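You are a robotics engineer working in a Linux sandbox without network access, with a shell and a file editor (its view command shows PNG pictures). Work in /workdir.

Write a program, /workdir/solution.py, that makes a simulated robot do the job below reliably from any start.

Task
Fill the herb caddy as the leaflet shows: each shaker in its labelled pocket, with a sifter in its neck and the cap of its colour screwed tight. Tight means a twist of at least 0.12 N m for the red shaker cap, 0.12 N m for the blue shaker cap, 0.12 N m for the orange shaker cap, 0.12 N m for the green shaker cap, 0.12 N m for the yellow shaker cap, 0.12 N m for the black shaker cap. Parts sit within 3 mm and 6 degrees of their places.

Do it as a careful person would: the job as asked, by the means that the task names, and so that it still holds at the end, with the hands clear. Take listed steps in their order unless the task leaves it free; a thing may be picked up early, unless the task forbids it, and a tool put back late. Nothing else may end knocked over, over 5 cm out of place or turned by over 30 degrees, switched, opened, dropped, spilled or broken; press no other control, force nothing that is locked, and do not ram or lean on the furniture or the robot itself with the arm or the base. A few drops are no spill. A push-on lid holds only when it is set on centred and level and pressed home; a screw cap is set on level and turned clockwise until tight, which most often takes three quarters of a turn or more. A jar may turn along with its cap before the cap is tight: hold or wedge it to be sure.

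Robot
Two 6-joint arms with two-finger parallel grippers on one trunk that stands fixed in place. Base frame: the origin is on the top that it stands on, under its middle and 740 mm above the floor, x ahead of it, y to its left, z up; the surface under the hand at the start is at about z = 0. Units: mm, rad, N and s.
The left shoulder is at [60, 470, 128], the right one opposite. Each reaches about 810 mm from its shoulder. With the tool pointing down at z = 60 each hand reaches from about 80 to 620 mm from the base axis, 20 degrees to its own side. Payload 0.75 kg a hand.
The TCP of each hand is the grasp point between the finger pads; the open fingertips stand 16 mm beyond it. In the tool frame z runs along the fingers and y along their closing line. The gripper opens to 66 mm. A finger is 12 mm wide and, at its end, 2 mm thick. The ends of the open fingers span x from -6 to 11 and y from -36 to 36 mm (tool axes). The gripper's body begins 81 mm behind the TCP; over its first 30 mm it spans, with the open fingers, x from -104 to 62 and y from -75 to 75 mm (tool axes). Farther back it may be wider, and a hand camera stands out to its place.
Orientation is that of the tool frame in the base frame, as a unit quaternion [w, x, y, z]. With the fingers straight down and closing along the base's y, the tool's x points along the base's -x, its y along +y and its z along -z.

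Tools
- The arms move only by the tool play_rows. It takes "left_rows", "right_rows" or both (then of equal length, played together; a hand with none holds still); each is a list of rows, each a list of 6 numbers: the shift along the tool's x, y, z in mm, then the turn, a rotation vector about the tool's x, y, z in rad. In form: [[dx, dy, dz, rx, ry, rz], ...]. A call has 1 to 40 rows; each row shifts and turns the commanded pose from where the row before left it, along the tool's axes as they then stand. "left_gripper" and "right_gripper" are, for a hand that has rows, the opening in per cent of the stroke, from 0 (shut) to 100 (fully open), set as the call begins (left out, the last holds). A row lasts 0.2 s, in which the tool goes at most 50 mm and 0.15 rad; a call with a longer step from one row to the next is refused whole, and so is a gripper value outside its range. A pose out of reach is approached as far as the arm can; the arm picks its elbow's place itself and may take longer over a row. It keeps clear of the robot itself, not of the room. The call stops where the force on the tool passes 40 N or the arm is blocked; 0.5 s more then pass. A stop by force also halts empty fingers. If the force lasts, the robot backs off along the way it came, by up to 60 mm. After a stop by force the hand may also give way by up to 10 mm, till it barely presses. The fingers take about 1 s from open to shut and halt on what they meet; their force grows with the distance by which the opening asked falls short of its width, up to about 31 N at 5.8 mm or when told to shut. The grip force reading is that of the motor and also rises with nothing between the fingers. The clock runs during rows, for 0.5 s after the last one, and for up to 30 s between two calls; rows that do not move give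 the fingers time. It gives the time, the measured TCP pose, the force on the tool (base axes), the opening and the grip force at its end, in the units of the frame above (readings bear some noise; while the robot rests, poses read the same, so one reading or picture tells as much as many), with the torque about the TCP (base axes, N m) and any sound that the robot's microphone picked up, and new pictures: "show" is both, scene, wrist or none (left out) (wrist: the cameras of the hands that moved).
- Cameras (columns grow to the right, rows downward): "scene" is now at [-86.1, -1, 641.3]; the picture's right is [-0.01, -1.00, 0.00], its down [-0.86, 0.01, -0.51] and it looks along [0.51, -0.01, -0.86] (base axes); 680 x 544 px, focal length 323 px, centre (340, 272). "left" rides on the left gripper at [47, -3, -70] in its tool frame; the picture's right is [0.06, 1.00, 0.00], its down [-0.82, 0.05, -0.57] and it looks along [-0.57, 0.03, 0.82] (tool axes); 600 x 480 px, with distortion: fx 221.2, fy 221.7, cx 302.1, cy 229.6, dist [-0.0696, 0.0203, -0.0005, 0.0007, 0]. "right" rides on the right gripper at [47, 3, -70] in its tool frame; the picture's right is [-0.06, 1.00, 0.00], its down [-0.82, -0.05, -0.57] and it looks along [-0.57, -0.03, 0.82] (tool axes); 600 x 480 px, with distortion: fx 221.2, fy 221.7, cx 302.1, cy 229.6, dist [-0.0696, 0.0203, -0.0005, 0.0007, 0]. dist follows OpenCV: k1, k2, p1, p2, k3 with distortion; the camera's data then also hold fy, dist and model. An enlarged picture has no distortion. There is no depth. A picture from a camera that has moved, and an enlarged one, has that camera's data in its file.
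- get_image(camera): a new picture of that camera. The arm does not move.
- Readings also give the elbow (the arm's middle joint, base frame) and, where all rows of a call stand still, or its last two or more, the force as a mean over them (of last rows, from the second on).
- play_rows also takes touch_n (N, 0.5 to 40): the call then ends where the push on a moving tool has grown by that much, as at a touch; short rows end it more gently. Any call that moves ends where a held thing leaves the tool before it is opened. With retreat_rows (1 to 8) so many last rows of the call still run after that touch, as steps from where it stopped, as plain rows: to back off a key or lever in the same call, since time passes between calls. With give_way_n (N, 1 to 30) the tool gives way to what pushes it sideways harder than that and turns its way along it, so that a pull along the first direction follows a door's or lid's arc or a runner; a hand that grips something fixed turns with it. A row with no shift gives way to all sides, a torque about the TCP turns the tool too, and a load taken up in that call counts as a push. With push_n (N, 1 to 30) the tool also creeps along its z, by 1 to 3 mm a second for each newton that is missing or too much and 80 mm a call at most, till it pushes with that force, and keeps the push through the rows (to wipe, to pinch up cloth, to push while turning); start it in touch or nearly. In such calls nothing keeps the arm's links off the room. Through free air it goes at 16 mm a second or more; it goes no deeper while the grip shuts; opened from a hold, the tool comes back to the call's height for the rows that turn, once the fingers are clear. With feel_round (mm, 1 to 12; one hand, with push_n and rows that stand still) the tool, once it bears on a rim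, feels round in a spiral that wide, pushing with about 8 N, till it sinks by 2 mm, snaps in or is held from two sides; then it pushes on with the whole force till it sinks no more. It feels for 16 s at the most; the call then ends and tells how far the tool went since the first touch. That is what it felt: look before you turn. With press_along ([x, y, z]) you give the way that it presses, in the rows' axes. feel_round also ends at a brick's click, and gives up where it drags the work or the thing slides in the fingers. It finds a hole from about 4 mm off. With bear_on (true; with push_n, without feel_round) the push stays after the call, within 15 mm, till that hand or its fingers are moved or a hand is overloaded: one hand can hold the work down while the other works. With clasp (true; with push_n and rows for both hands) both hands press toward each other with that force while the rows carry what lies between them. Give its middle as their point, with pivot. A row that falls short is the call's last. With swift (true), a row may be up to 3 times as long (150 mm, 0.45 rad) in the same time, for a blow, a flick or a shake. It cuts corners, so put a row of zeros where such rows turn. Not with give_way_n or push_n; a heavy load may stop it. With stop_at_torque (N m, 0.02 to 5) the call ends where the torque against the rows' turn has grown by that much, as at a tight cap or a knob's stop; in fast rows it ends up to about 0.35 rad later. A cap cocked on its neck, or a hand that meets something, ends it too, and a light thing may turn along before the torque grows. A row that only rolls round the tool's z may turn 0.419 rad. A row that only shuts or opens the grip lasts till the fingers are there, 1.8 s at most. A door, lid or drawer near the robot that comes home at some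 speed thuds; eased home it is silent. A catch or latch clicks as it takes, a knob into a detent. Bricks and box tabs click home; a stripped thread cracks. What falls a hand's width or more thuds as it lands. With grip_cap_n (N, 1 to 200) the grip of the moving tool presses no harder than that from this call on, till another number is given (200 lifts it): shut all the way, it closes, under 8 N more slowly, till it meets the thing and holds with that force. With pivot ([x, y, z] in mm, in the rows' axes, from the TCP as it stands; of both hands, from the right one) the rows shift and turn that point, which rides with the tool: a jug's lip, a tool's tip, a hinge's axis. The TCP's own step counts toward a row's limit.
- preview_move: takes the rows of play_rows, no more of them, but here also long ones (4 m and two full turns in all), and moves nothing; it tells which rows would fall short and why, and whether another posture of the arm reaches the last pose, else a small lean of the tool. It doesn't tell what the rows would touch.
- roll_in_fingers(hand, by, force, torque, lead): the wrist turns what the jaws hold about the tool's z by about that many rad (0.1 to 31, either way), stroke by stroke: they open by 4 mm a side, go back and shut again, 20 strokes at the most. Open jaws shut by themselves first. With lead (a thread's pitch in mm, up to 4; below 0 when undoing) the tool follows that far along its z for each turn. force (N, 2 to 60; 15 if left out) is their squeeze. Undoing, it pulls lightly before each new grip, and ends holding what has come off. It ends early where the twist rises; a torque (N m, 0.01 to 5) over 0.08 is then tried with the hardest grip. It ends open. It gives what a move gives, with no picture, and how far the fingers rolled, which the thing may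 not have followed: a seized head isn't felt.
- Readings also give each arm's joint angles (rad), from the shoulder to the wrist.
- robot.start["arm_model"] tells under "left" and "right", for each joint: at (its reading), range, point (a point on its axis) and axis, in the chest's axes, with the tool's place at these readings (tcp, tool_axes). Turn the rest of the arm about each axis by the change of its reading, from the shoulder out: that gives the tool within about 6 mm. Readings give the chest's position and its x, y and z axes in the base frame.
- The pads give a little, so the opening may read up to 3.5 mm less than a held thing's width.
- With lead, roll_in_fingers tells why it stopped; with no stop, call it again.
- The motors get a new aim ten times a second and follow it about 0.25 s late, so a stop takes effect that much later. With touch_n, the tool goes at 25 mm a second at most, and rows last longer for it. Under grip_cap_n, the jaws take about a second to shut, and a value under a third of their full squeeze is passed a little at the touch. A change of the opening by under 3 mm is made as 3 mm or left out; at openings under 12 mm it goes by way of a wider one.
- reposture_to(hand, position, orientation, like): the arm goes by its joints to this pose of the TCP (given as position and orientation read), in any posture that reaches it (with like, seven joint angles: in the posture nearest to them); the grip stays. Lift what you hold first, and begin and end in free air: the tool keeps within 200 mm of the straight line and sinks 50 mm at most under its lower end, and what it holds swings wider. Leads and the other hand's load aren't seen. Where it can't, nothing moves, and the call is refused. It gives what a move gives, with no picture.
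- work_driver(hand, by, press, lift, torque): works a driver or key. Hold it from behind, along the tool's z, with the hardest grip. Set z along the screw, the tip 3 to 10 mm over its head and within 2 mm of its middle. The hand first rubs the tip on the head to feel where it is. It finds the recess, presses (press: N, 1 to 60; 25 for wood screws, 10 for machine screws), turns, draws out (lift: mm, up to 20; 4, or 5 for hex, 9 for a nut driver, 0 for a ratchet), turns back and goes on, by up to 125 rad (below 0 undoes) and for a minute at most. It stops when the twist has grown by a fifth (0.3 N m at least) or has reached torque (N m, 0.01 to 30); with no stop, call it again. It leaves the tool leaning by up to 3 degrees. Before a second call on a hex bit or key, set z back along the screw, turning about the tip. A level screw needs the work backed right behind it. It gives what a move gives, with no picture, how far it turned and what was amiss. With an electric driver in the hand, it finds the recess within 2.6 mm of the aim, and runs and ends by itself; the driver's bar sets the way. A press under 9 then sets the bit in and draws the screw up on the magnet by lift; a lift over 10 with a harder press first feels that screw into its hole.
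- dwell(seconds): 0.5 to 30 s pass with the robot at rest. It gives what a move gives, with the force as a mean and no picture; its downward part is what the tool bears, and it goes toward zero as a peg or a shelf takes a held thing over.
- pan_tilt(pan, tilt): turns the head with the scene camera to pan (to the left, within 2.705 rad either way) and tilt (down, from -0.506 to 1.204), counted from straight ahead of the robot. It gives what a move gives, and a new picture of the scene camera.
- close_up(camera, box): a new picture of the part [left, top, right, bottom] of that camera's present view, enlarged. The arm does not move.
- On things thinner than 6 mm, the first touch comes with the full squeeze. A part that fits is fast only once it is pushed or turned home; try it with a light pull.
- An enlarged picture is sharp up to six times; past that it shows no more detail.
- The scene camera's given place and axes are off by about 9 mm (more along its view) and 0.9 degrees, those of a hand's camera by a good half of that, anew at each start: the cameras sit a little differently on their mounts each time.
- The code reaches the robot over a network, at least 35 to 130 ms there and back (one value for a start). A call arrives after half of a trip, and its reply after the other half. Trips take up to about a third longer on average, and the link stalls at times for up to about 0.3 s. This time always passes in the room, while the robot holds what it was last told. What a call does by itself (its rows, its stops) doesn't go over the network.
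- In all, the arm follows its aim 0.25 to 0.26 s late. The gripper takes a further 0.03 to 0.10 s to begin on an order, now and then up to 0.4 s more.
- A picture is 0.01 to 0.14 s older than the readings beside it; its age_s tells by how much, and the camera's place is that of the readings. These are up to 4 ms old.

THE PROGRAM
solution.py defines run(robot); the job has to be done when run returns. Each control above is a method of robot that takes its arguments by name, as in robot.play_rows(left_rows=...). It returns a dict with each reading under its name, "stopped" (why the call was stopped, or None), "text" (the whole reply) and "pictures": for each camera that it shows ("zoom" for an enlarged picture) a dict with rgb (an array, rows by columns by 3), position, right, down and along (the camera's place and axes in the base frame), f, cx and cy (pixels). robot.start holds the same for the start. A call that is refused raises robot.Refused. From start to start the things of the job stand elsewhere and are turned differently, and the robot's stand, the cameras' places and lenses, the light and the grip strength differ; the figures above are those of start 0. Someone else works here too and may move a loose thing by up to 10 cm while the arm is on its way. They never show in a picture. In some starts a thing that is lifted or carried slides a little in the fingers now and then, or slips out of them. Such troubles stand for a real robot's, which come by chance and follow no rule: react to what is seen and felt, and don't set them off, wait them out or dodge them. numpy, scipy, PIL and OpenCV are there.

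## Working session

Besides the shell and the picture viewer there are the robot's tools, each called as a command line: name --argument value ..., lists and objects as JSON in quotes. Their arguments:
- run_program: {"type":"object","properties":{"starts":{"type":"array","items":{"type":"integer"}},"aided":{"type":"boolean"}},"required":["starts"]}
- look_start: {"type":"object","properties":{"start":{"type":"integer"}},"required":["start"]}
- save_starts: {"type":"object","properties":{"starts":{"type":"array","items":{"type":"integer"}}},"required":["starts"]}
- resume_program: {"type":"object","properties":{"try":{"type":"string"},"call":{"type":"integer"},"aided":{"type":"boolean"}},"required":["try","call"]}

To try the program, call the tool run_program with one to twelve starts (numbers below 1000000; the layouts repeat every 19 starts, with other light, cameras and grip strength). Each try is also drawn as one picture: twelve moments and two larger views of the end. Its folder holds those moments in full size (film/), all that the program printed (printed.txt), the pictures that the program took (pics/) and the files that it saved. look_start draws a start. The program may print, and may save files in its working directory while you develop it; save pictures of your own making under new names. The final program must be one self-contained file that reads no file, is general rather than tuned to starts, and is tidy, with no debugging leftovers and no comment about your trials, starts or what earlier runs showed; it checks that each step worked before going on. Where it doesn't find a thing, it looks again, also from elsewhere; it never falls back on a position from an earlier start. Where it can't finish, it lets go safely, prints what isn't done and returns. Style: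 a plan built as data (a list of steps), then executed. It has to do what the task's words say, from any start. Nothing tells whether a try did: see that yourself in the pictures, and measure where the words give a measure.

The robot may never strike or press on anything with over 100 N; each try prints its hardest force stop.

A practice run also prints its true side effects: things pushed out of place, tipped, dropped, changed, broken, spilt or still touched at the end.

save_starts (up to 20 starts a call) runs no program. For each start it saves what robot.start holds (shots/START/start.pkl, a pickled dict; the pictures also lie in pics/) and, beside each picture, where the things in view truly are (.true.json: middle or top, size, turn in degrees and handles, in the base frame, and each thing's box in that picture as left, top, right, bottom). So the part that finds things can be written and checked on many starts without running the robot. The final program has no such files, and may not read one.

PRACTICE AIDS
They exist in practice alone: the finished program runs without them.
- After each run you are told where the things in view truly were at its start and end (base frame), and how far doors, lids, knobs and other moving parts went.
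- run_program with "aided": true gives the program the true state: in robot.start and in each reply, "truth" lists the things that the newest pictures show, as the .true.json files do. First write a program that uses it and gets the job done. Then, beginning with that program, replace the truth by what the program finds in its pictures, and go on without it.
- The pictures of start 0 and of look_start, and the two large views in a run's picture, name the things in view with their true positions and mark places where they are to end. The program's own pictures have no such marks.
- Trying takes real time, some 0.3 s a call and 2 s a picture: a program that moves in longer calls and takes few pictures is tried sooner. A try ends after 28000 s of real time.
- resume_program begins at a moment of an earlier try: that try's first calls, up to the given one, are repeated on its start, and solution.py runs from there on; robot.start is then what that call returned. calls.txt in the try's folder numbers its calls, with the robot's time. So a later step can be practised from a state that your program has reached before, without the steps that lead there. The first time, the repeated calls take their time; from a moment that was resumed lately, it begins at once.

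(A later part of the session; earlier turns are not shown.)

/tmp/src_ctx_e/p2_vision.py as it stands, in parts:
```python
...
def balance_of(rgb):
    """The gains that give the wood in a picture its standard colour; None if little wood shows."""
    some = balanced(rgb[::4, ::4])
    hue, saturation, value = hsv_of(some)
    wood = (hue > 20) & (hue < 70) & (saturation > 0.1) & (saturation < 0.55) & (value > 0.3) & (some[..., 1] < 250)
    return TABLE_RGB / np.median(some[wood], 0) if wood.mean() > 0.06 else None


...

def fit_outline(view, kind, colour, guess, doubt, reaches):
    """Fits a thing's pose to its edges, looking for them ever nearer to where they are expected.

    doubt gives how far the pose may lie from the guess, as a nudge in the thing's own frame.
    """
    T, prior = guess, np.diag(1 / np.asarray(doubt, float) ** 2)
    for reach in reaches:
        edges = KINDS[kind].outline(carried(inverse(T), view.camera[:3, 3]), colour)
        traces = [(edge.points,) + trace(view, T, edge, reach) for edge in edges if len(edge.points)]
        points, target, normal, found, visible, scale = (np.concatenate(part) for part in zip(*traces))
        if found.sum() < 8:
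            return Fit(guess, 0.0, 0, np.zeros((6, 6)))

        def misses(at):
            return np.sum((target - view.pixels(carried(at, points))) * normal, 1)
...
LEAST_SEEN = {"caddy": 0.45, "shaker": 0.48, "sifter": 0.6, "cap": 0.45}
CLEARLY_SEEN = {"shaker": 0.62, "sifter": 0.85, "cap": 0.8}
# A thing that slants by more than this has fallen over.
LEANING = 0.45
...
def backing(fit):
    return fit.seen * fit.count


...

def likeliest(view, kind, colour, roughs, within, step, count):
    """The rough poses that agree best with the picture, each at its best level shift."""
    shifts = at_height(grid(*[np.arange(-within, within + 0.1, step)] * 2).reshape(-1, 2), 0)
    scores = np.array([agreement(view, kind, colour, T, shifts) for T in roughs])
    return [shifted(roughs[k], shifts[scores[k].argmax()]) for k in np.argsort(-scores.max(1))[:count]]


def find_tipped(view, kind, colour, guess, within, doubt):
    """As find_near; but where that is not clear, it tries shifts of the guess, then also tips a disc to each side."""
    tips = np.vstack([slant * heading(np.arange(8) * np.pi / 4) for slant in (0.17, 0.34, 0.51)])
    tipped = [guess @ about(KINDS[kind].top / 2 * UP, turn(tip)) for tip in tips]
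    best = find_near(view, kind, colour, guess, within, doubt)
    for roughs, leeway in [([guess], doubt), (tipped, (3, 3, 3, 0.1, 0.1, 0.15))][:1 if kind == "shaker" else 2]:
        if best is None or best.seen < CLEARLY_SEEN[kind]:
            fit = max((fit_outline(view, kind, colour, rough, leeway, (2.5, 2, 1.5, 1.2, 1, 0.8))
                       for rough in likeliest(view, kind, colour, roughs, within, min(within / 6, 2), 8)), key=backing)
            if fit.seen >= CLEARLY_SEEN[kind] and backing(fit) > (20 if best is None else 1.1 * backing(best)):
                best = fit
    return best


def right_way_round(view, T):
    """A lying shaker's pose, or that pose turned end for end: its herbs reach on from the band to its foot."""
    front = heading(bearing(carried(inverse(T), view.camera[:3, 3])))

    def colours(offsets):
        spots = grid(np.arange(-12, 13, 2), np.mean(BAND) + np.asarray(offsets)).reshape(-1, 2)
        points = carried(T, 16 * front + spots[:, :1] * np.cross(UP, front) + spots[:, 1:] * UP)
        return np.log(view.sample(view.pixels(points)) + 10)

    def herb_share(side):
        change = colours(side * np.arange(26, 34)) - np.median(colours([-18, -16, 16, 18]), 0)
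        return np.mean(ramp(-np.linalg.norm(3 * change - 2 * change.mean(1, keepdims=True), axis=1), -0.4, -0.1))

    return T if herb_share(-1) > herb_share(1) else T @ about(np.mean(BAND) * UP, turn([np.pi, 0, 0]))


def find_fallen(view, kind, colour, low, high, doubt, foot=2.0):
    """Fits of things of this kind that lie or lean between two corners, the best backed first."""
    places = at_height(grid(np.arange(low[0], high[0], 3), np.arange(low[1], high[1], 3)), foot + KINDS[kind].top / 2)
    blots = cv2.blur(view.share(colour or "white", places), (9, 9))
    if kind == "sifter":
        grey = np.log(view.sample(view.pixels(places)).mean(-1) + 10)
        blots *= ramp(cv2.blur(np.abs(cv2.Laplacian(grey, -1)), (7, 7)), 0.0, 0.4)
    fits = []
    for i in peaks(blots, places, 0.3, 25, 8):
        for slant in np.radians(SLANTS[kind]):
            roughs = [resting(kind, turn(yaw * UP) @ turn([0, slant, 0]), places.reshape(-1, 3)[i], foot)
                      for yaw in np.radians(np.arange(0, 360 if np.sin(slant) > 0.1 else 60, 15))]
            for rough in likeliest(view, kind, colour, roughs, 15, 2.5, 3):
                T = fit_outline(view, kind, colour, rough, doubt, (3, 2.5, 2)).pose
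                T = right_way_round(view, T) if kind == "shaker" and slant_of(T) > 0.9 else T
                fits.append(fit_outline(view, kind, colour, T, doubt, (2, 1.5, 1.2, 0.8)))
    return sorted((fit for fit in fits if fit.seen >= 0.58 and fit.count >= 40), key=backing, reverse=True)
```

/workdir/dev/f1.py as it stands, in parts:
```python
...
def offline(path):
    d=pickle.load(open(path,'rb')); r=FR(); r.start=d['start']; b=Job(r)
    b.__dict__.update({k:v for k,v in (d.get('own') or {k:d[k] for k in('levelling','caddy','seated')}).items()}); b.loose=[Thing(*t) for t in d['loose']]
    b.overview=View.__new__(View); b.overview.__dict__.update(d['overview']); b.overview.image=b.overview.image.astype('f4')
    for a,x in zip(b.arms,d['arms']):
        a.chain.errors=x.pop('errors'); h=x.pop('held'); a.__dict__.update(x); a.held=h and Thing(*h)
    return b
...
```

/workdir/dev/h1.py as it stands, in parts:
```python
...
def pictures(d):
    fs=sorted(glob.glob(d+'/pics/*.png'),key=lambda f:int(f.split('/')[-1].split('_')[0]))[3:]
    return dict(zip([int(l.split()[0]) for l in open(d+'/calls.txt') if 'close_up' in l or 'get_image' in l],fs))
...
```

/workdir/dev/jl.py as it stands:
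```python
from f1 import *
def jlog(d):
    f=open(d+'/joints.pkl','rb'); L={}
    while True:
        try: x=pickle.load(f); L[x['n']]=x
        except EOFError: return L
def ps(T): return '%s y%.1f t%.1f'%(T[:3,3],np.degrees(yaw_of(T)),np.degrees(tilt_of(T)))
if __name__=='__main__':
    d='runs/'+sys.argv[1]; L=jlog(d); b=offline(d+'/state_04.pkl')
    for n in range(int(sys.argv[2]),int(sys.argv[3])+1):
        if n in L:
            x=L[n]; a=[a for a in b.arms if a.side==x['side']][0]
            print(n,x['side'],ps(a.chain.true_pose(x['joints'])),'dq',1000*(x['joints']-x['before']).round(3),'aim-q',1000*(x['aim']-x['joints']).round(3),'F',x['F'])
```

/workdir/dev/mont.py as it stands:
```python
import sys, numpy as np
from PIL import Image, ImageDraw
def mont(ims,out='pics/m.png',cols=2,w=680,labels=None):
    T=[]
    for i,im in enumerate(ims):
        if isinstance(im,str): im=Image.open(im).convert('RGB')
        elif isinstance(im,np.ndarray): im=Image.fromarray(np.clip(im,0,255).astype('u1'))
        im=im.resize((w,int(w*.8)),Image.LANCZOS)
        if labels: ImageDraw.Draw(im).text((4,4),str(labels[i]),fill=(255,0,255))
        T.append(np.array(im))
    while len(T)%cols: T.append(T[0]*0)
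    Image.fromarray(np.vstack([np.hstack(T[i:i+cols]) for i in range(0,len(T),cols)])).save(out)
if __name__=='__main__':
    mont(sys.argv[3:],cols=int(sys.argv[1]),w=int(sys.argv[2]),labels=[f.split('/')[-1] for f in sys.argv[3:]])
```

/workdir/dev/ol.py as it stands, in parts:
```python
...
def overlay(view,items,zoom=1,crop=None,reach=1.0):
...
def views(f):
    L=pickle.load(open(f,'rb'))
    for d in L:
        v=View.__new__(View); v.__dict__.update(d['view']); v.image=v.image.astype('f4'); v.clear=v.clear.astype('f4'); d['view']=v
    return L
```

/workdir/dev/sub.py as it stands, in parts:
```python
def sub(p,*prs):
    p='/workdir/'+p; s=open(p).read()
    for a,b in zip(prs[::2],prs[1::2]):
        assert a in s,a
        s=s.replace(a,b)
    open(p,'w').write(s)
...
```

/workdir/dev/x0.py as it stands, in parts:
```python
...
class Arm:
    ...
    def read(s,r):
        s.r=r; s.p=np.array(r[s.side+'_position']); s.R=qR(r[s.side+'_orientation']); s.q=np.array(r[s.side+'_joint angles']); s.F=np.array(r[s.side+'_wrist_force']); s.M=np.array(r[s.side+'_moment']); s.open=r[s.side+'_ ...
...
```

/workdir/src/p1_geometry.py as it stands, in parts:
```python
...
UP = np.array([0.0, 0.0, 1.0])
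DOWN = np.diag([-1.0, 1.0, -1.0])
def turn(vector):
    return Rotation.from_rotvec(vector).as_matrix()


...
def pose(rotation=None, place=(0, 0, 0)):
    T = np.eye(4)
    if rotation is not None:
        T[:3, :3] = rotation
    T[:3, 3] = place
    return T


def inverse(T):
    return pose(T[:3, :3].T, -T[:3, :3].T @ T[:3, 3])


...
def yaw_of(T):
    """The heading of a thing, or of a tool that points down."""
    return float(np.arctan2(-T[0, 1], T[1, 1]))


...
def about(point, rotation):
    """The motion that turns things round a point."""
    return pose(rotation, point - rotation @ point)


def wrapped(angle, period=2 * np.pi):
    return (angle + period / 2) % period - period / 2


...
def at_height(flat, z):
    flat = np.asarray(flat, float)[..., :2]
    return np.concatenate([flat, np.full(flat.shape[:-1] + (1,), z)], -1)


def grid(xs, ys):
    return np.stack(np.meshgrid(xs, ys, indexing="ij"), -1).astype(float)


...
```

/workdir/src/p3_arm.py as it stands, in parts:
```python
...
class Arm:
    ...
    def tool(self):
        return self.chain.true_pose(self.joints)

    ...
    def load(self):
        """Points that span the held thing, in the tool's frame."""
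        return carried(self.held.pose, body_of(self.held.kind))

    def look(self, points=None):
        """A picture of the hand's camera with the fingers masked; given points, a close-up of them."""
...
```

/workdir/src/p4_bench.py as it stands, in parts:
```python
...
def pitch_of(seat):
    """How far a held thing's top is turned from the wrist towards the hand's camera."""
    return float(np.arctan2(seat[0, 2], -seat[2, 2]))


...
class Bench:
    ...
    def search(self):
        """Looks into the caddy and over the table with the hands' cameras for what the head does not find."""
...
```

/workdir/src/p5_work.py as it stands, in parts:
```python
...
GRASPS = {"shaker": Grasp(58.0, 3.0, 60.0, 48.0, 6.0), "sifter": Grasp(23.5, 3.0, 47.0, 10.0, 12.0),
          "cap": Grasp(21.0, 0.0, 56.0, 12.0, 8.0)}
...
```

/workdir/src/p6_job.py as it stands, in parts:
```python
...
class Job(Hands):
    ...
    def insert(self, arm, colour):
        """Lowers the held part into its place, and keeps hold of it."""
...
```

```bash
cd /workdir && awk '/^STEP 8 /,/^STEP 9 /' runs/045_start141/out.txt | cut -c1-170 | head -120
```

```text
STEP 8 stand the black shaker in its pocket call 189 t 301.6 real 274
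      see shaker black w20 [-2.4  0.4  2.2 -0.  -0.1 -0.2] s0.84 n93 #194
    examine ('[ 388.7 -257.2   41.1]', 'slant 0') #193-194
      see shaker black w8 [ 0.2  0.1 -0.6 -0.1  0.2  0.3] s0.79 n88 #196
    pick ('right', 'shaker', 'black', '[ 391.1 -257.5    1.9] y93.4 t0.1', 41.4) #189-199
      see shaker black w8 [ 0.5  0.3  0.3  0.4 -0.3  0. ] s0.72 n53 #202
    check_held [ 3.8 -0.5 57.5] y-90.0 t0.3 p0 #201-202
    touch_down ('[135.3 -98.9  37.1]', 'slant 0', 'pitch 0', '[ 0.3  1.   1.2  0.3 -0.1 -0.5]') #202-204
    set_down [135.4 -98.7   0. ] y179.5 t0.0 #199-207
      see shaker black w20 [-0.1  0.7  0.2 -0.1 -0.  -0.2] s0.81 n92 #212
    examine ('[135.3 -97.9  37.2]', 'slant 0') #211-212
      see shaker black w8 [-0.2 -0.7  0.3  0.   0.1 -0.4] s0.88 n98 #214
    pick ('left', 'shaker', 'black', '[135.4 -98.7   0. ] y179.5 t0.0', 41.4) #207-217
    check_caddy [-0.   0.1 -0.1 -0. ] #219-220
      see shaker black w8 [-2.4 -8.7 -4.7 -2.6 -0.8 -0.7] s0.54 n49 #221
    check_held [-4.6 -1.7 63.4] y90.7 t2.4 p2 #220-221
    dip ('10.3', '[-0.7  0.4 -9. ]', [-1.9, 1.8, 0.2]) #223-224
    dip ('3.3', '[-0.3  0.1 -2.7]', [-3.6, 5.1, -1.5]) #224-225
    dip ('9.0', '[-0.1  0.  -0.1]', [-3.7, 5.4, 7.6]) #226-227
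    lower (np.False_, '[-1.3 -4.6 10.4 -1.2  0.6]', 'r491') #221-227
    check_caddy [ 0.3  0.1 -0.1  0. ] #230-231
      see shaker black w8 NONE #232
      see shaker black w8 NONE #232
    check_held [-4.6 -1.7 63.4] y90.7 t2.4 p2 #231-232
stand the black shaker in its pocket: the shaker does not sit well in the fingers
    survey ([], []) #236-242
    check_caddy [-0.1  0.1 -0.1  0. ] #244-245
      see shaker black w8 [ 1.4 -2.3  0.7 -0.9  0.4  3.1] s0.49 n42 #246
    check_held [-6.8 -0.2 62.6] y87.6 t3.2 p3 #245-246
    dip ('8.7', '[-0.5  0.6 -8.9]', [-4.7, 7.2, -1.9]) #251-252
    dip ('9.0', '[-0.  -0.3 -0.2]', [-4.8, 7.9, 8.4]) #253-254
    lower (np.False_, '[ 0.3 -3.  10.6 -0.8  0.1]', 'r491') #246-254
    check_caddy [-0.1  0.   0.  -0. ] #257-258
      see shaker black w8 NONE #259
      see shaker black w8 [ 3.2 -1.8 -0.1 -2.5 -5.8 -1.6] s0.48 n43 #259
    check_held [-8.2  3.2 62.5] y89.4 t8.4 p5 #258-259
    dip ('10.6', '[ 0.  -0.1 -8.6]', [-1.6, 2.9, 0.6]) #261-262
    dip ('4.0', '[ 0.5 -0.6 -1.6]', [0.2, -0.9, 2.2]) #262-263
    dip ('9.0', '[ 0.1 -0.4 -0.2]', [-5.9, 9.4, 7.7]) #264-265
    lower (np.False_, '[ 1.8 -3.4 11.5 -1.  -0.1]', 'r490') #259-265
    check_caddy [0.3 0.2 0.4 0.1] #268-269
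      see shaker black w8 [ 0.5 -0.5 -1.1 -0.4 -0.4  0.7] s0.49 n43 #270
    check_held [-8.8  3.9 63.5] y88.8 t9.1 p5 #269-270
    dip ('10.0', '[-0.5  0.5 -8.9]', [-4.8, 5.1, -1.1]) #272-273
    dip ('3.0', '[-0.   0.1 -4. ]', [-5.9, 9.2, -2.4]) #273-274
    dip ('9.0', '[ 0.2 -0.6 -0.2]', [-6.0, 6.6, 7.4]) #275-276
    lower (np.False_, '[ 1.  -3.1 10.3 -1.1  0.3]', 'r490') #270-276
    check_caddy [-0.  -0.3 -0.4 -0. ] #279-280
      see shaker black w8 [ 0.4 -0.3  0.1 -0.6 -0.3  0.3] s0.51 n46 #281
    check_held [-9.1  4.3 63.4] y88.5 t9.7 p6 #280-281
    dip ('8.3', '[ 0.1 -0.3 -5.2]', [1.8, -1.2, 1.9]) #287-288
    dip ('5.1', '[-0.5  0.5 -2.9]', [-1.3, 2.8, 0.4]) #288-289
    dip ('9.0', '[-0.1 -0.1 -0.2]', [-2.5, 3.4, 9.0]) #290-291
    lower (np.False_, '[ 0.3 -1.2 10.7 -1.   0.1]', 'r491') #281-291
    check_caddy [-0.2  0.1  0.2 -0. ] #294-295
      see shaker black w8 NONE #296
      see shaker black w8 [-8.5  6.1  6.8  7.8  8.7  0.3] s0.48 n44 #296
    check_held [-3.3 -5.6 58.4] y87.8 t2.0 p-1 #295-296
    dip ('9.3', '[-0.7  0.1 -6.9]', [-4.1, 4.9, 0.8]) #300-301
    dip ('4.4', '[-0.4 -0.2 -0.2]', [-0.8, 1.5, 4.1]) #301-302
    dip ('6.7', '[-1.6 -0.9 -1.6]', [-1.2, 1.0, 5.0]) #302-303
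    dip ('9.0', '[-0.3 -0.1 -0.1]', [-6.1, 8.5, 7.8]) #304-305
    lower (np.False_, '[-4.2 -5.  15.2 -0.9  0.6]', 'r491') #296-305
stand the black shaker in its pocket: the shaker does not go in
    survey ([], []) #312-318
      see shaker black w8 [-0.6  1.1 -0.   0.7  0.7 -5.3] s0.49 n41 #321
    check_held [-2.1 -6.2 58.4] y93.2 t3.0 p-2 #320-321
    touch_down ('[130.8 108.5  37.1]', 'slant 0', 'pitch -2', '[ 0.8 -1.5 -0.  -0.1 -0.2 -0.3]') #321-323
    set_down [131.  108.4   0. ] y179.7 t0.0 #318-326
      see shaker black w20 NONE #331
        tipped [ 6.1 14.6  0.6 -0.1  0.1  0.9] s0.84 n75
    examine ('[137.1 123.1  37.6]', 'slant 0') #330-331
      see shaker black w8 [-0.3 -1.   0.8 -0.  -0.1  0.3] s0.90 n101 #334
    pick ('left', 'shaker', 'black', '[131.  108.4   0. ] y179.7 t0.0', 41.4) #328-337
    check_caddy [-0.1 -0.  -0.   0.1] #339-340
      see shaker black w8 [-0.3 -1.  -2.9 -0.7 -0.1 -0.2] s0.69 n58 #341
    check_held [ 3.3 -0.2 61.1] y-179.8 t0.7 p1 #340-341
    dip ('9.5', '[-0.3 -0.4 -8.9]', [-1.5, 3.4, 0.4]) #343-344
    dip ('6.3', '[-0.3  0.1 -5.9]', [-2.0, 4.0, 2.7]) #345-346
    lower (True, '[-0.5 -0.8 -2.6 -0.1  0.1]', 'r491') #341-346
      see shaker black w10 [-0.1 -0.2 -1.7 -0.1  0.  -0.3] s0.74 n83 #351
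    confirm [-0.2  0.1 -1.7] y-0.1 t0.1 #349-351
STEP 9 stand the yellow shaker in its pocket call 351 t 518.9 real 498
```

```bash
cd /workdir && cat dev/fv.py; cat dev/pv.py; ls runs/045_start141/fit* runs/045_start134/fit*; python3 dev/fv.py 045:141:221 045:141:246 045:134:351 045:134:434
```

```text
from ol import *
def fit(f):
    d=pickle.load(open(f,'rb')); v=View.__new__(View); v.__dict__.update(d['view']); v.image=v.image.astype('f4'); v.clear=v.clear.astype('f4'); d['view']=v; return d
if __name__=='__main__':
    ims=[];lab=[]
    for f in sys.argv[1:]:
        d=fit(f if '/' in f else glob.glob('runs/%s_start%s/fit_%04d_*.pkl'%(*f.split(':')[:2],int(f.split(':')[2])))[0]); T=d['fit'][0] if d['fit'] else d['guess']
        ims.append(overlay(d['view'],[(d['kind'],d['colour'],T)])); lab.append(f+(' none' if not d['fit'] else ' %.2f'%d['fit'][1]))
    mont(ims,cols=3 if len(ims)>4 else 2,w=600,labels=lab)
# pictures of a dev run by call number
from h1 import *
d=glob.glob('runs/%s_start%s'%tuple(sys.argv[1].split(':')))[0]; P=pictures(d)
ns=[int(x) for x in sys.argv[2:]]
mont([load(P[n])['rgb'] for n in ns],cols=3,w=560,labels=[str(n) for n in ns])
runs/045_start134/fit_0170_shaker.pkl
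runs/045_start134/fit_0173_shaker.pkl
runs/045_start134/fit_0247_shaker.pkl
runs/045_start134/fit_0266_shaker.pkl
runs/045_start134/fit_0275_shaker.pkl
runs/045_start134/fit_0351_shaker.pkl
runs/045_start134/fit_0369_shaker.pkl
runs/045_start134/fit_0386_shaker.pkl
runs/045_start134/fit_0398_shaker.pkl
runs/045_start134/fit_0409_shaker.pkl
runs/045_start134/fit_0434_shaker.pkl
runs/045_start134/fit_0472_shaker.pkl
runs/045_start134/fit_0485_shaker.pkl
runs/045_start134/fit_0509_shaker.pkl
runs/045_start134/fit_0519_shaker.pkl
runs/045_start134/fit_0543_shaker.pkl
runs/045_start134/fit_0561_shaker.pkl
runs/045_start134/fit_0724_sifter.pkl
runs/045_start134/fit_0782_sifter.pkl
runs/045_start134/fit_0810_sifter.pkl
runs/045_start134/fit_1080_shaker.pkl
runs/045_start141/fit_0081_shaker.pkl
runs/045_start141/fit_0221_shaker.pkl
runs/045_start141/fit_0232_shaker.pkl
runs/045_start141/fit_0246_shaker.pkl
runs/045_start141/fit_0259_shaker.pkl
runs/045_start141/fit_0270_shaker.pkl
runs/045_start141/fit_0281_shaker.pkl
runs/045_start141/fit_0296_shaker.pkl
runs/045_start141/fit_0321_shaker.pkl
runs/045_start141/fit_0331_shaker.pkl
runs/045_start141/fit_0341_shaker.pkl
runs/045_start141/fit_0439_shaker.pkl
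runs/045_start141/fit_0535_shaker.pkl
runs/045_start141/fit_0551_sifter.pkl
runs/045_start141/fit_0604_sifter.pkl
runs/045_start141/fit_0607_sifter.pkl
runs/045_start141/fit_0622_sifter.pkl
runs/045_start141/fit_0644_sifter.pkl
runs/045_start141/fit_0659_sifter.pkl
runs/045_start141/fit_0674_sifter.pkl
runs/045_start141/fit_0677_sifter.pkl
runs/045_start141/fit_0692_sifter.pkl
runs/045_start141/fit_0707_sifter.pkl
```

View /workdir/pics/m.png

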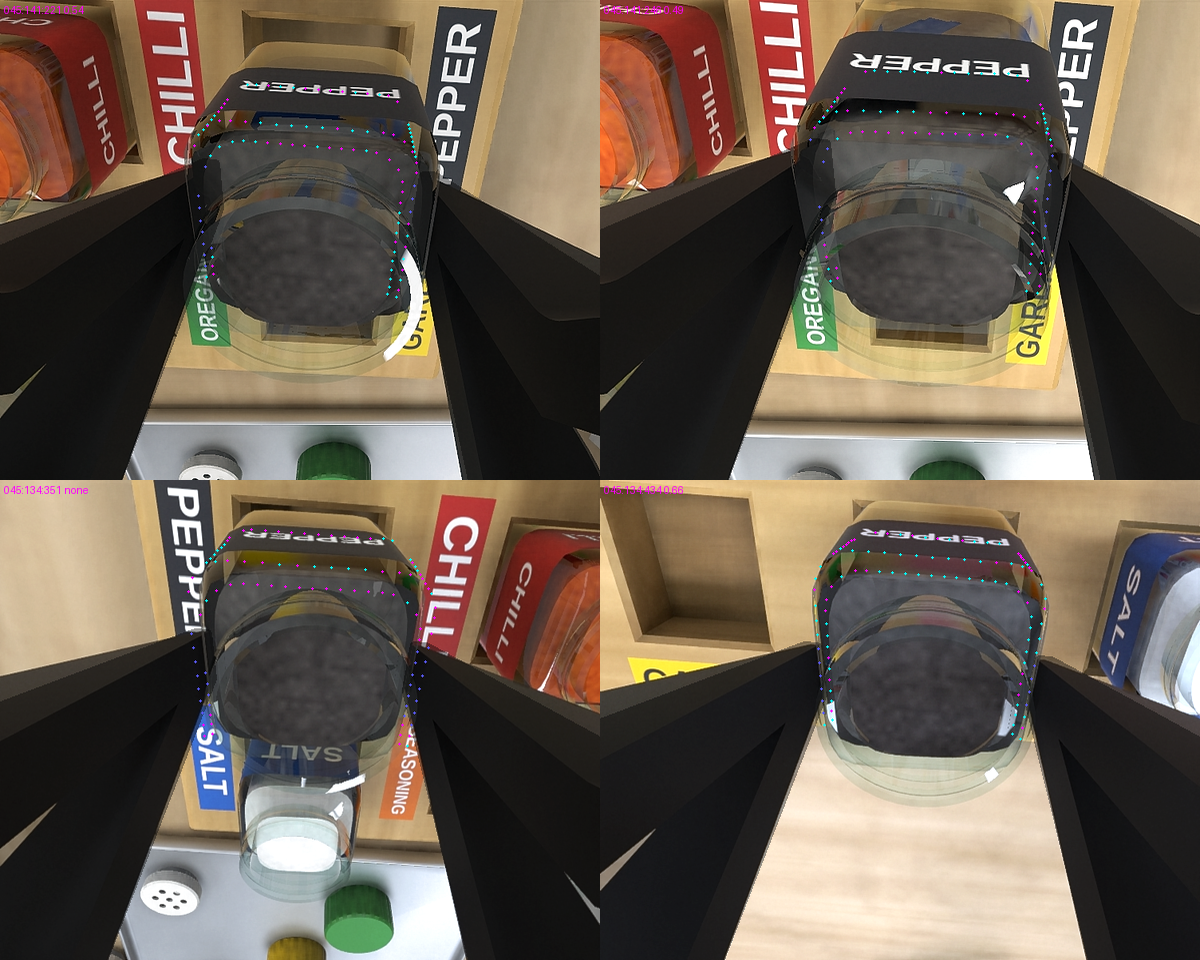

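```bash
cd /workdir && cat dev/h1.py dev/ol.py dev/build.sh; ls runs/045_start141/pics | head -8; cat runs/045_start141/pics/$(ls runs/045_start141/pics | grep zoom | grep json | sed -n 12p); ls runs | sed 's/_start.*//' | uniq | tail -20 | tr '\n' ' '; df -h /workdir | tail -1
```

```text
# dataset of close-ups from a dev run's log
from jl import *
import re
def pictures(d):
    fs=sorted(glob.glob(d+'/pics/*.png'),key=lambda f:int(f.split('/')[-1].split('_')[0]))[3:]
    return dict(zip([int(l.split()[0]) for l in open(d+'/calls.txt') if 'close_up' in l or 'get_image' in l],fs))
def build(d,kind):
    P=pictures(d); L=jlog(d); lines=open(d+'/out.txt').read().split('\n'); out=[]; b=None; place=None
    for i,l in enumerate(lines):
        if l.startswith('STEP'):
            k=int(l.split()[1]); f=d+'/state_%02d.pkl'%k
            if k>3 and os.path.exists(f) and os.path.getsize(f)>1e5: b=offline(f)
        m=re.match(r'      see %s (\w+) w(\d+) (.*) #(\d+)'%kind,l)
        if not m or b is None or 'NONE' in l or m[2]=='2': continue
        n=int(m[4]); colour=None if kind=='sifter' else m[1]; nxt=lines[i+1].strip(); num=lambda s:np.array(re.search(r'\[([^\]]*)\]',s)[1].split(),float)
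        x=L[max(k for k in L if k<n)]; a=[a for a in b.arms if a.side==x['side']][0]; a.joints=x['joints'].copy()
        pic=load(P[n]); full=[f for k,f in P.items() if k<n and f.endswith(a.side+'.png')][-3:]
        for f in full:
            g=balance_of(load(f)['rgb']); a.gains=a.gains if g is None else g
        a.opening=[float(re.search(r'op ([\d.]+)',q)[1]) for q in open(d+'/moves.txt') if q.split()[0].isdigit() and int(q.split()[0])<n and ' '+a.side in q][-1]
        a.robot.close_up=lambda **k:{'pictures':{'zoom':pic}}
        v=a.look(np.zeros((2,3)))
        if nxt.startswith('examine'): place=num(nxt); typ='examine'; T=standing(at_height(place,2))
        elif nxt.startswith('check_held'):
            typ='held'; p=np.radians(float(re.search(r' p(-?\d+)',nxt)[1])); T=a.tool@pose(turn([0,-p,0])@DOWN,num(nxt))
        elif nxt.startswith('confirm'): typ='confirm'; T=b.pocket(m[1])@standing(num(nxt))
        elif nxt.startswith('pick') : typ='sight'; T=standing(at_height(place,2))
        else: continue
        out.append(dict(name='%s:%d'%(d[-3:],n),type=typ,kind=kind,colour=colour,guess=T,tool=a.tool,view={**v.__dict__,'maps':{},'image':v.image.astype('f2'),'clear':v.clear.astype('u1')}))
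    return out
if __name__=='__main__':
    D=[x for d in sorted(glob.glob('runs/%s_*'%sys.argv[1])) for x in build(d,sys.argv[2])]
    pickle.dump(D,open('/tmp/%s_%s.pkl'%tuple(sys.argv[1:3]),'wb')); print(len(D),[(t,sum(x['type']==t for x in D)) for t in('examine','sight','held','confirm')])
import sys,glob,json,pickle,time; sys.path.insert(0,'/workdir/dev')
from PIL import Image
from mont import mont
import os
for f in sorted(glob.glob('/workdir/src/p*.py')): exec(compile(open(f).read(),f,'exec'))
np.set_printoptions(precision=2, suppress=True, linewidth=170)
def load(f):
    d=json.load(open(f[:-4]+'.json')); d['rgb']=np.array(Image.open(f).convert('RGB')); return d
def overlay(view,items,zoom=1,crop=None,reach=1.0):
    im=np.clip(view.image*(0.6+0.4*view.clear[...,None]),0,255).astype('u1')
    o=np.zeros(2)
    if crop is not None:
        pts=np.vstack([view.pixels(carried(T,body_of(k))) for k,c,T in items]); m=(pts.min(0)+pts.max(0))/2; h=max(np.ptp(pts[:,0])/2,np.ptp(pts[:,1])/1.6)*crop
        o=m-[h,h*.8]; zoom=340/h
        im=cv2.warpAffine(im,np.array([[zoom,0,-o[0]*zoom],[0,zoom,-o[1]*zoom]]),(680,544),flags=cv2.INTER_CUBIC)
    for k,c,T in items:
        for e in KINDS[k].outline(carried(inverse(T),view.camera[:3,3]),c):
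            if not len(e.points): continue
            tg,n,found,vis,sc=trace(view,T,e,reach); here=view.pixels(carried(T,e.points))
            for a,b,f,v in zip(here,tg,found,vis):
                good=f and np.linalg.norm(a-b)<max(.9,.45*sc[0])
                cv2.circle(im,tuple(np.round((a-o)*zoom).astype(int).tolist()),2 if crop else 1,(0,255,255) if good else (255,0,255) if v else (90,90,255),-1)
    return im
def views(f):
    L=pickle.load(open(f,'rb'))
    for d in L:
        v=View.__new__(View); v.__dict__.update(d['view']); v.image=v.image.astype('f4'); v.clear=v.clear.astype('f4'); d['view']=v
    return L
#!/bin/bash
cd /workdir
python3 - "$@" <<'P'
import sys,glob
parts=[open(f).read().strip('\n') for f in sorted(glob.glob('src/p*.py'))]
if len(sys.argv)>1: parts+=[open('dev/head.py').read()]+[open(f).read() for f in sys.argv[1:]]
open('solution.py','w').write('\n\n\n'.join(parts)+'\n')
P
python3 -m py_compile solution.py && wc -l solution.py
000_left.json
000_left.png
000_right.json
000_right.png
000_scene.json
000_scene.png
006_scene.json
006_scene.png
{"position": [141.9, 32.5, 172.4], "right": [0.9951, 0.058, -0.0798], "down": [0.0944, -0.7965, 0.5971], "along": [-0.0289, -0.6017, -0.7982], "f": 765.6, "cx": 349.0, "cy": 438.8, "age_s": 0.02}026 027 028 029 030 031 032 033 034 035 036 037 038 039 040 041 042 043 044 045 /dev/vda        252G   17G   65G  21% /
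```

```bash
cd /workdir && cat dev/jl.py | head -40; cat > dev/hd.py <<'E'
# dataset of held-part close-ups
from h1 import *
def held(d):
    P=pictures(d); L=jlog(d); lines=open(d+'/out.txt').read().split('\n'); out=[]; b=None; what=None; prev=None
    M=[q for q in open(d+'/moves.txt') if q.split()[0].isdigit()]
    for i,l in enumerate(lines):
        if l.startswith('STEP'):
            k=int(l.split()[1]); f=d+'/state_%02d.pkl'%k
            if k==4: b=offline(f)
        m=re.match(r'      see (\w+) (\w+) w',l)
        if m: what=m[1],None if m[1]=='sifter' else m[2]; last=l
        if l.startswith('    pick') : prev=None
        m=re.match(r'    check_held \[([^\]]*)\] y(\S+) t(\S+) p(\S+) #(\d+)-(\d+)',l)
        if not m or b is None: continue
        n=int(m[6]); x=L[max(k for k in L if k<n)]; a=[a for a in b.arms if a.side==x['side']][0]; a.joints=x['joints'].copy()
        pic=load(P[n])
        for f in [f for k,f in P.items() if k<n and f.endswith(a.side+'.png')][-3:]:
            g=balance_of(load(f)['rgb']); a.gains=a.gains if g is None else g
        a.opening=[float(re.search(r'op ([\d.]+)',q)[1]) for q in M if int(q.split()[0])<n and ' '+a.side in q][-1]
        a.robot.close_up=lambda **k:{'pictures':{'zoom':pic}}
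        v=a.look(np.zeros((2,3))); p=np.radians(float(m[4]))
        seat=pose(turn([0,-p,0])@DOWN@turn(-np.radians(float(m[2]))*UP),np.array(m[1].split(),float))
        out.append(dict(name='%s:%s:%d'%(d[5:8],d.split('start')[1],n),kind=what[0],colour=what[1],seat=seat,prev=prev,tool=a.tool,log=last.strip()+lines[i-1].strip()*('tipped' in lines[i-1]),view={**v.__dict__,'maps':{},'image':v.image.clip(0,255).round().astype('u1'),'clear':v.clear.astype('u1')}))
        prev=seat
    return out
if __name__=='__main__':
    D=[x for d in sorted(glob.glob('runs/%s_*'%sys.argv[1])) for x in held(d)]
    for k in('shaker','sifter','cap'):
        S=[x for x in D if x['kind']==k]; pickle.dump(S,open('/tmp/held_%s_%s.pkl'%(sys.argv[1],k),'wb')); print(k,len(S))
E
(python3 dev/hd.py 045 & python3 dev/hd.py 041; wait; python3 dev/hd.py 040)
```

```text
from f1 import *
def jlog(d):
    f=open(d+'/joints.pkl','rb'); L={}
    while True:
        try: x=pickle.load(f); L[x['n']]=x
        except EOFError: return L
def ps(T): return '%s y%.1f t%.1f'%(T[:3,3],np.degrees(yaw_of(T)),np.degrees(tilt_of(T)))
if __name__=='__main__':
    d='runs/'+sys.argv[1]; L=jlog(d); b=offline(d+'/state_04.pkl')
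    for n in range(int(sys.argv[2]),int(sys.argv[3])+1):
        if n in L:
            x=L[n]; a=[a for a in b.arms if a.side==x['side']][0]
            print(n,x['side'],ps(a.chain.true_pose(x['joints'])),'dq',1000*(x['joints']-x['before']).round(3),'aim-q',1000*(x['aim']-x['joints']).round(3),'F',x['F'])
shaker 113
sifter 103
cap 102
shaker 102
sifter 148
cap 168
shaker 71
sifter 111
cap 135
```

```bash
cd /workdir && cp -r src /tmp/src_ctx_f && sed -n '/^def trace/,/^def fit_outline/p' src/p2_vision.py | sed -n 14,24p; python3 - <<'E'
import sys; sys.path.insert(0,'dev')
from sub import *
sub('src/p2_vision.py',
'''def fit_outline(view, kind, colour, guess, doubt, reaches):
    """Fits a thing's pose to its edges, looking for them ever nearer to where they are expected.

    doubt gives how far the pose may lie from the guess, as a nudge in the thing's own frame.
    """
    T, prior = guess, np.diag(1 / np.asarray(doubt, float) ** 2)
''','''def fit_outline(view, kind, colour, guess, doubt, reaches, frame=None):
    """Fits a thing's pose to its edges, looking for them ever nearer to where they are expected.

    doubt gives how far the pose may lie from the guess, as a nudge in a given frame or else in the thing's own.
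    """
    own = np.eye(4) if frame is None else inverse(frame) @ guess
    scaled = np.block([[own[:3, :3], np.cross(own[:3, 3], own[:3, :3].T).T], [np.zeros((3, 3)), own[:3, :3]]])
    scaled /= np.asarray(doubt, float)[:, None]
    T, prior = guess, scaled.T @ scaled
''',
'''def likeliest(view, kind, colour, roughs, within, step, count):
    """The rough poses that agree best with the picture, each at its best level shift."""
    shifts = at_height(grid(*[np.arange(-within, within + 0.1, step)] * 2).reshape(-1, 2), 0)
    scores''','''def level_shifts(within, step):
    return at_height(grid(*[np.arange(-within, within + 0.1, step)] * 2).reshape(-1, 2), 0)


def likeliest(view, kind, colour, roughs, shifts, count):
    """The rough poses that agree best with the picture, each at its best shift."""
    scores''',
'roughs, within, min(within / 6, 2), 8))','roughs, level_shifts(within, min(within / 6, 2)), 8))',
'roughs, 15, 2.5, 3)','roughs, level_shifts(15, 2.5), 3)',
'''def right_way_round(''','''def find_held(view, kind, colour, guess, tool):
    """The fit of a thing that is centred between the pads, where it may have slid and swung; or None."""
    def fitted(rough, reaches):
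        return fit_outline(view, kind, colour, rough, (3, 1, 3, 0.015, 0.04, 0.1), reaches, tool)

    best = fitted(guess, (2.5, 2, 1.5, 1.2, 1, 0.8))
    if best.seen < WELL_SEEN[kind]:
        swung = [about(tool[:3, 3], turn(pitch * tool[:3, 1])) @ guess for pitch in np.arange(-0.64, 0.65, 0.08)]
        slides = grid(np.arange(-10, 11, 2), np.arange(-10, 21, 2)).reshape(-1, 2) @ tool[:3, [0, 2]].T
        other = max((fitted(rough, (2, 1.5, 1.2, 1, 0.8)) for rough in likeliest(view, kind, colour, swung, slides, 8)),
                    key=backing)
        best = other if backing(other) > 1.1 * backing(best) else best
    return best if best.seen >= LEAST_SEEN[kind] and best.count >= 20 else None


def right_way_round(''',
'''# A thing that slants by''','''WELL_SEEN = {"shaker": 0.85, "sifter": 0.85, "cap": 0.85}
# A thing that slants by''')
E
cat > dev/ht.py <<'E'
from ol import *
from multiprocessing import Pool
def nominal(d):
    g=GRASPS[d['kind']]; s=d['seat']
    if d['prev'] is not None and PREV or abs(pitch_of(s))>.5: return d['prev'] if d['prev'] is not None else s
    t=yaw_of(s); t-=wrapped(t,np.pi/2) if d['kind']=='shaker' else 0
    return pose(DOWN@turn(-t*UP),(g.ahead,0,g.height))
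PREV=0
def one(i):
    d=D[i]; t=time.time(); g=nominal(d); f=find_held(d['view'],d['kind'],d['colour'],d['tool']@g,d['tool']); return f and tuple(f),time.time()-t
D=[x for r in sys.argv[2:] for x in views('/tmp/held_%s_%s.pkl'%(r,sys.argv[1]))]
with Pool(2) as p: R=p.map(one,range(len(D)))
pickle.dump([(d['name'],r) for d,r in zip(D,R)],open('/tmp/ht_%s.pkl'%sys.argv[1],'wb'))
E=[];odd=[]
for d,(f,t) in zip(D,R):
    old=re.findall(r's(0\.\d+|1\.00) n(\d+)',d['log']) if (re:=__import__('re')) else 0
    if f is None: print(d['name'],d['colour'],'NONE',old[-1:],d['seat'][:3,3]); odd.append((d,None)); continue
    s=inverse(d['tool'])@f[0]; e=np.r_[s[:3,3]-d['seat'][:3,3],np.degrees(pitch_of(s)-pitch_of(d['seat']))]; E.append(np.r_[e,f[1],float(old[-1][0]) if old else 0,t])
    if np.abs(e).max()>2.5 or f[1]<.62: print(d['name'],d['colour'],'new',s[:3,3],'p%.0f'%np.degrees(pitch_of(s)),'s%.2f n%d'%f[1:3],'old',d['seat'][:3,3],'p%.0f'%np.degrees(pitch_of(d['seat'])),old[-1:]); odd.append((d,f))
E=np.array(E); print(len(D),'median',np.median(E,0),'p90 abs',np.percentile(np.abs(E),90,0),'seen p5/25',np.percentile(E[:,4],[5,25]))
odd=odd[:24]
if odd: mont([overlay(d['view'],[(d['kind'],d['colour'],f[0] if f else d['tool']@d['seat'])]) for d,f in odd],cols=4 if len(odd)>9 else 3,w=450 if len(odd)>9 else 560,labels=[d['name']+(' %.2f'%f[1] if f else ' none') for d,f in odd])
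E
python3 dev/ht.py shaker 045 041 040
```

```text
    across = here[:, None] + offsets[None, :, None] * normal[:, None]
    colours, clear = view.sample(across), view.sample(across, view.clear) > 0.99
    change = np.linalg.norm(np.gradient(colours, axis=1), axis=2)
    at = np.arange(side + 2, len(offsets) - side - 2)
    merit = (meeting(edge.inner, edge.outer, colours[:, at - side], colours[:, at + side])
             * clear[:, at - side] * clear[:, at + side]
             * (change[:, at] >= change[:, at - 1]) * (change[:, at] >= change[:, at + 1]))
    jump = np.linalg.norm(colours[:, at + side] - colours[:, at - side], axis=2)
    score = merit * np.minimum(jump, 50) * (1 - 0.5 * (offsets[at] / (span + step)) ** 2)
    best, rows = score.argmax(1), np.arange(len(points))
    peak = at[best][:, None] + np.arange(-2, 3)
045:134:256 blue new [-46.08   3.33  10.57] p84 s0.81 n47 old [-45.5   0.4  10.4] p84 [('0.96', '50')]
045:134:266 blue new [-30.59  -1.72  39.53] p46 s0.73 n22 old [-22.5  -2.   48.1] p31 [('0.78', '39')]
045:134:351 black new [ 6.53 -0.85 70.08] p-6 s0.66 n67 old [ 4.1 -2.8 60.1] p1 [('0.66', '54')]
045:134:369 black new [ 4.79 -0.58 70.72] p-2 s0.65 n64 old [ 4.8 -1.3 62.3] p1 [('0.54', '44')]
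045:134:386 black new [ 4.73 -0.26 70.06] p-2 s0.73 n72 old [ 4.9 -1.2 60.6] p1 [('0.59', '48')]
045:134:398 black new [ 3.88 -0.38 69.71] p-0 s0.71 n70 old [ 4.  -0.3 63.6] p1 [('0.57', '47')]
045:134:409 black new [ 3.73 -0.02 70.41] p-1 s0.70 n69 old [ 3.9 -0.4 63.5] p1 [('0.57', '47')]
045:134:434 black new [ 6.35 -0.52 73.  ] p-3 s0.85 n85 old [ 0.5  0.2 71.5] p3 [('0.66', '63')]
045:134:448 black new [ 7.59 -0.23 73.46] p-4 s0.90 n90 old [ 0.3  1.5 72.2] p3 [('0.74', '71')]
045:134:458 black new [ 8.65 -0.34 73.01] p-5 s0.86 n87 old [ 0.7  2.8 72.9] p2 [('0.73', '64')]
045:134:472 black new [20.31  0.68 69.83] p-18 s0.76 n72 old [ 3.2  3.7 71.6] p-1 [('0.56', '48')]
045:134:485 black new [28.57  0.96 65.21] p-27 s0.79 n72 old [ 4.6  3.  68. ] p-3 [('0.53', '41')]
045:134:509 black new [30.21  0.89 65.31] p-27 s0.70 n63 old [ 4.5  3.  68.5] p-3 [('0.54', '45')]
045:134:528 black new [53.79  0.05  3.43] p-88 s0.92 n59 old [ 45.8   0.  -17.9] p-124 [('0.64', '47')]
045:134:543 black new [30.77  0.38 -6.41] p-134 s0.59 n48 old [39.  -0.5 37.5] p-48 [('0.57', '38')]
045:137:236 black new [ 5.5   0.01 70.91] p-4 s0.78 n77 old [ 5.5  3.4 57.7] p2 [('0.60', '55')]
045:137:253 black new [ 8.5   0.48 70.82] p-7 s0.75 n75 old [ 6.2  1.4 60. ] p1 [('0.60', '53')]
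045:137:272 black new [ 2.1  -1.51 67.33] p2 s0.67 n62 old [ 3.5 -0.4 60. ] p2 [('0.56', '44')]
045:137:289 black new [ 5.84 -2.22 66.59] p-3 s0.73 n68 old [ 3.  -3.  67.1] p2 [('0.56', '49')]
045:139:198 blue new [-20.9    0.02  51.67] p26 s0.81 n39 old [-7.5 -9.1 58. ] p10 [('0.73', '35')]
045:139:211 blue new [-21.37   0.37  50.94] p30 s0.71 n47 old [ -7.3 -12.3  58.3] p10 [('0.68', '28')]
045:139:469 black new [47.17  0.32 12.93] p-90 s0.85 n75 old [51.6  1.   5.4] p-94 [('0.65', '58')]
045:140:95 orange new [ 3.57  0.46 57.23] p0 s0.79 n61 old [ 3.   1.2 61.2] p-1 [('0.75', '58')]
045:140:109 orange new [ 3.49  0.25 57.65] p0 s0.86 n67 old [ 2.9  1.4 62.5] p-1 [('0.74', '59')]
045:140:121 orange new [ 3.39  0.41 57.73] p0 s0.82 n63 old [ 3.   1.5 61.8] p-1 [('0.78', '62')]
045:140:145 orange new [ 3.39  0.49 58.1 ] p-0 s0.78 n60 old [ 2.9  1.4 61.7] p-1 [('0.81', '63')]
045:140:154 orange new [ 3.37  0.58 58.01] p-0 s0.83 n62 old [ 3.   1.2 61.4] p-1 [('0.79', '63')]
045:140:167 orange new [ 3.63 -0.08 57.9 ] p-0 s0.78 n62 old [ 3.   1.5 62.2] p-1 [('0.76', '61')]
045:140:176 orange new [ 3.51  0.42 57.77] p-0 s0.81 n64 old [ 3.1  1.6 61.6] p-1 [('0.76', '59')]
045:140:301 green new [12.88 -0.12 57.01] p-10 s0.73 n58 old [-0.9 -1.3 61.2] p2 [('0.52', '44')]
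045:140:312 green new [12.87 -0.8  57.65] p-10 s0.73 n59 old [-1.5  0.2 60.6] p3 [('0.54', '44')]
045:140:325 green new [18.01 -0.28 55.06] p-16 s0.72 n57 old [-1.5  0.2 60.6] p3 []
045:140:338 green new [18.04 -0.25 55.16] p-16 s0.83 n65 old [-2.7  0.3 63.3] p2 [('0.48', '40')]
045:141:221 black new [-11.76   0.76  64.3 ] p19 s0.66 n42 old [-4.6 -1.7 63.4] p2 [('0.54', '49')]
045:141:232 black new [-22.35  -0.7   61.09] p21 s0.76 n50 old [-4.6 -1.7 63.4] p2 []
045:141:246 black new [11.28 -0.59 55.85] p-12 s0.68 n56 old [-6.8 -0.2 62.6] p3 [('0.49', '42')]
045:141:259 black new [ 7.22 -0.37 56.32] p-5 s0.69 n55 old [-8.2  3.2 62.5] p5 [('0.48', '43')]
045:141:270 black new [13.44 -0.39 54.21] p-15 s0.68 n55 old [-8.8  3.9 63.5] p5 [('0.49', '43')]
045:141:281 black new [ 8.15 -0.57 56.01] p-6 s0.68 n56 old [-9.1  4.3 63.4] p6 [('0.51', '46')]
045:141:296 black new [ 7.81 -0.73 56.56] p-6 s0.65 n53 old [-3.3 -5.6 58.4] p-1 [('0.48', '44')]
045:141:321 black new [16.37  0.09 53.02] p-19 s0.72 n57 old [-2.1 -6.2 58.4] p-2 [('0.49', '41')]
045:141:341 black new [ 5.18 -0.02 59.34] p-2 s0.65 n54 old [ 3.3 -0.2 61.1] p1 [('0.69', '58')]
041:130:86 orange new [ 2.87  1.39 63.62] p-1 s0.67 n55 old [ 3.7  0.6 59.2] p0 [('0.64', '49')]
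040:113:107 red new [ 1.65  0.08 57.7 ] p1 s0.57 n46 old [ 0.6 -0.3 57.7] p2 [('0.70', '55')]
040:118:73 orange new [ 2.95 -0.43 58.91] p0 s0.59 n48 old [ 2.5 -0.2 59.2] p1 [('0.68', '56')]
040:118:206 black new [ 3.2  -0.39 59.78] p-0 s0.55 n45 old [ 3.  -0.6 60.2] p0 [('0.55', '45')]
040:118:222 black new [ 3.14 -0.44 58.42] p0 s0.60 n48 old [ 2.7 -0.5 62.2] p-1 [('0.52', '44')]
040:118:235 black new [ 3.52 -0.21 57.46] p-0 s0.66 n53 old [ 2.7 -0.6 63.2] p-1 [('0.59', '51')]
040:121:263 black new [50.67  1.38 14.59] p-99 s0.48 n44 old [39.7  0.7 40.5] p-48 [('0.65', '44')]
040:121:299 black new [ 1.84 -0.41 58.63] p1 s0.60 n49 old [ 1.8 -0.7 58.9] p1 [('0.63', '52')]
286 median [ 0.02  0.01 -0.02 -0.05  0.8   0.79  0.19] p90 abs [1.64 0.89 3.9  3.57 0.88 0.89 0.22] seen p5/25 [0.65 0.73]
```

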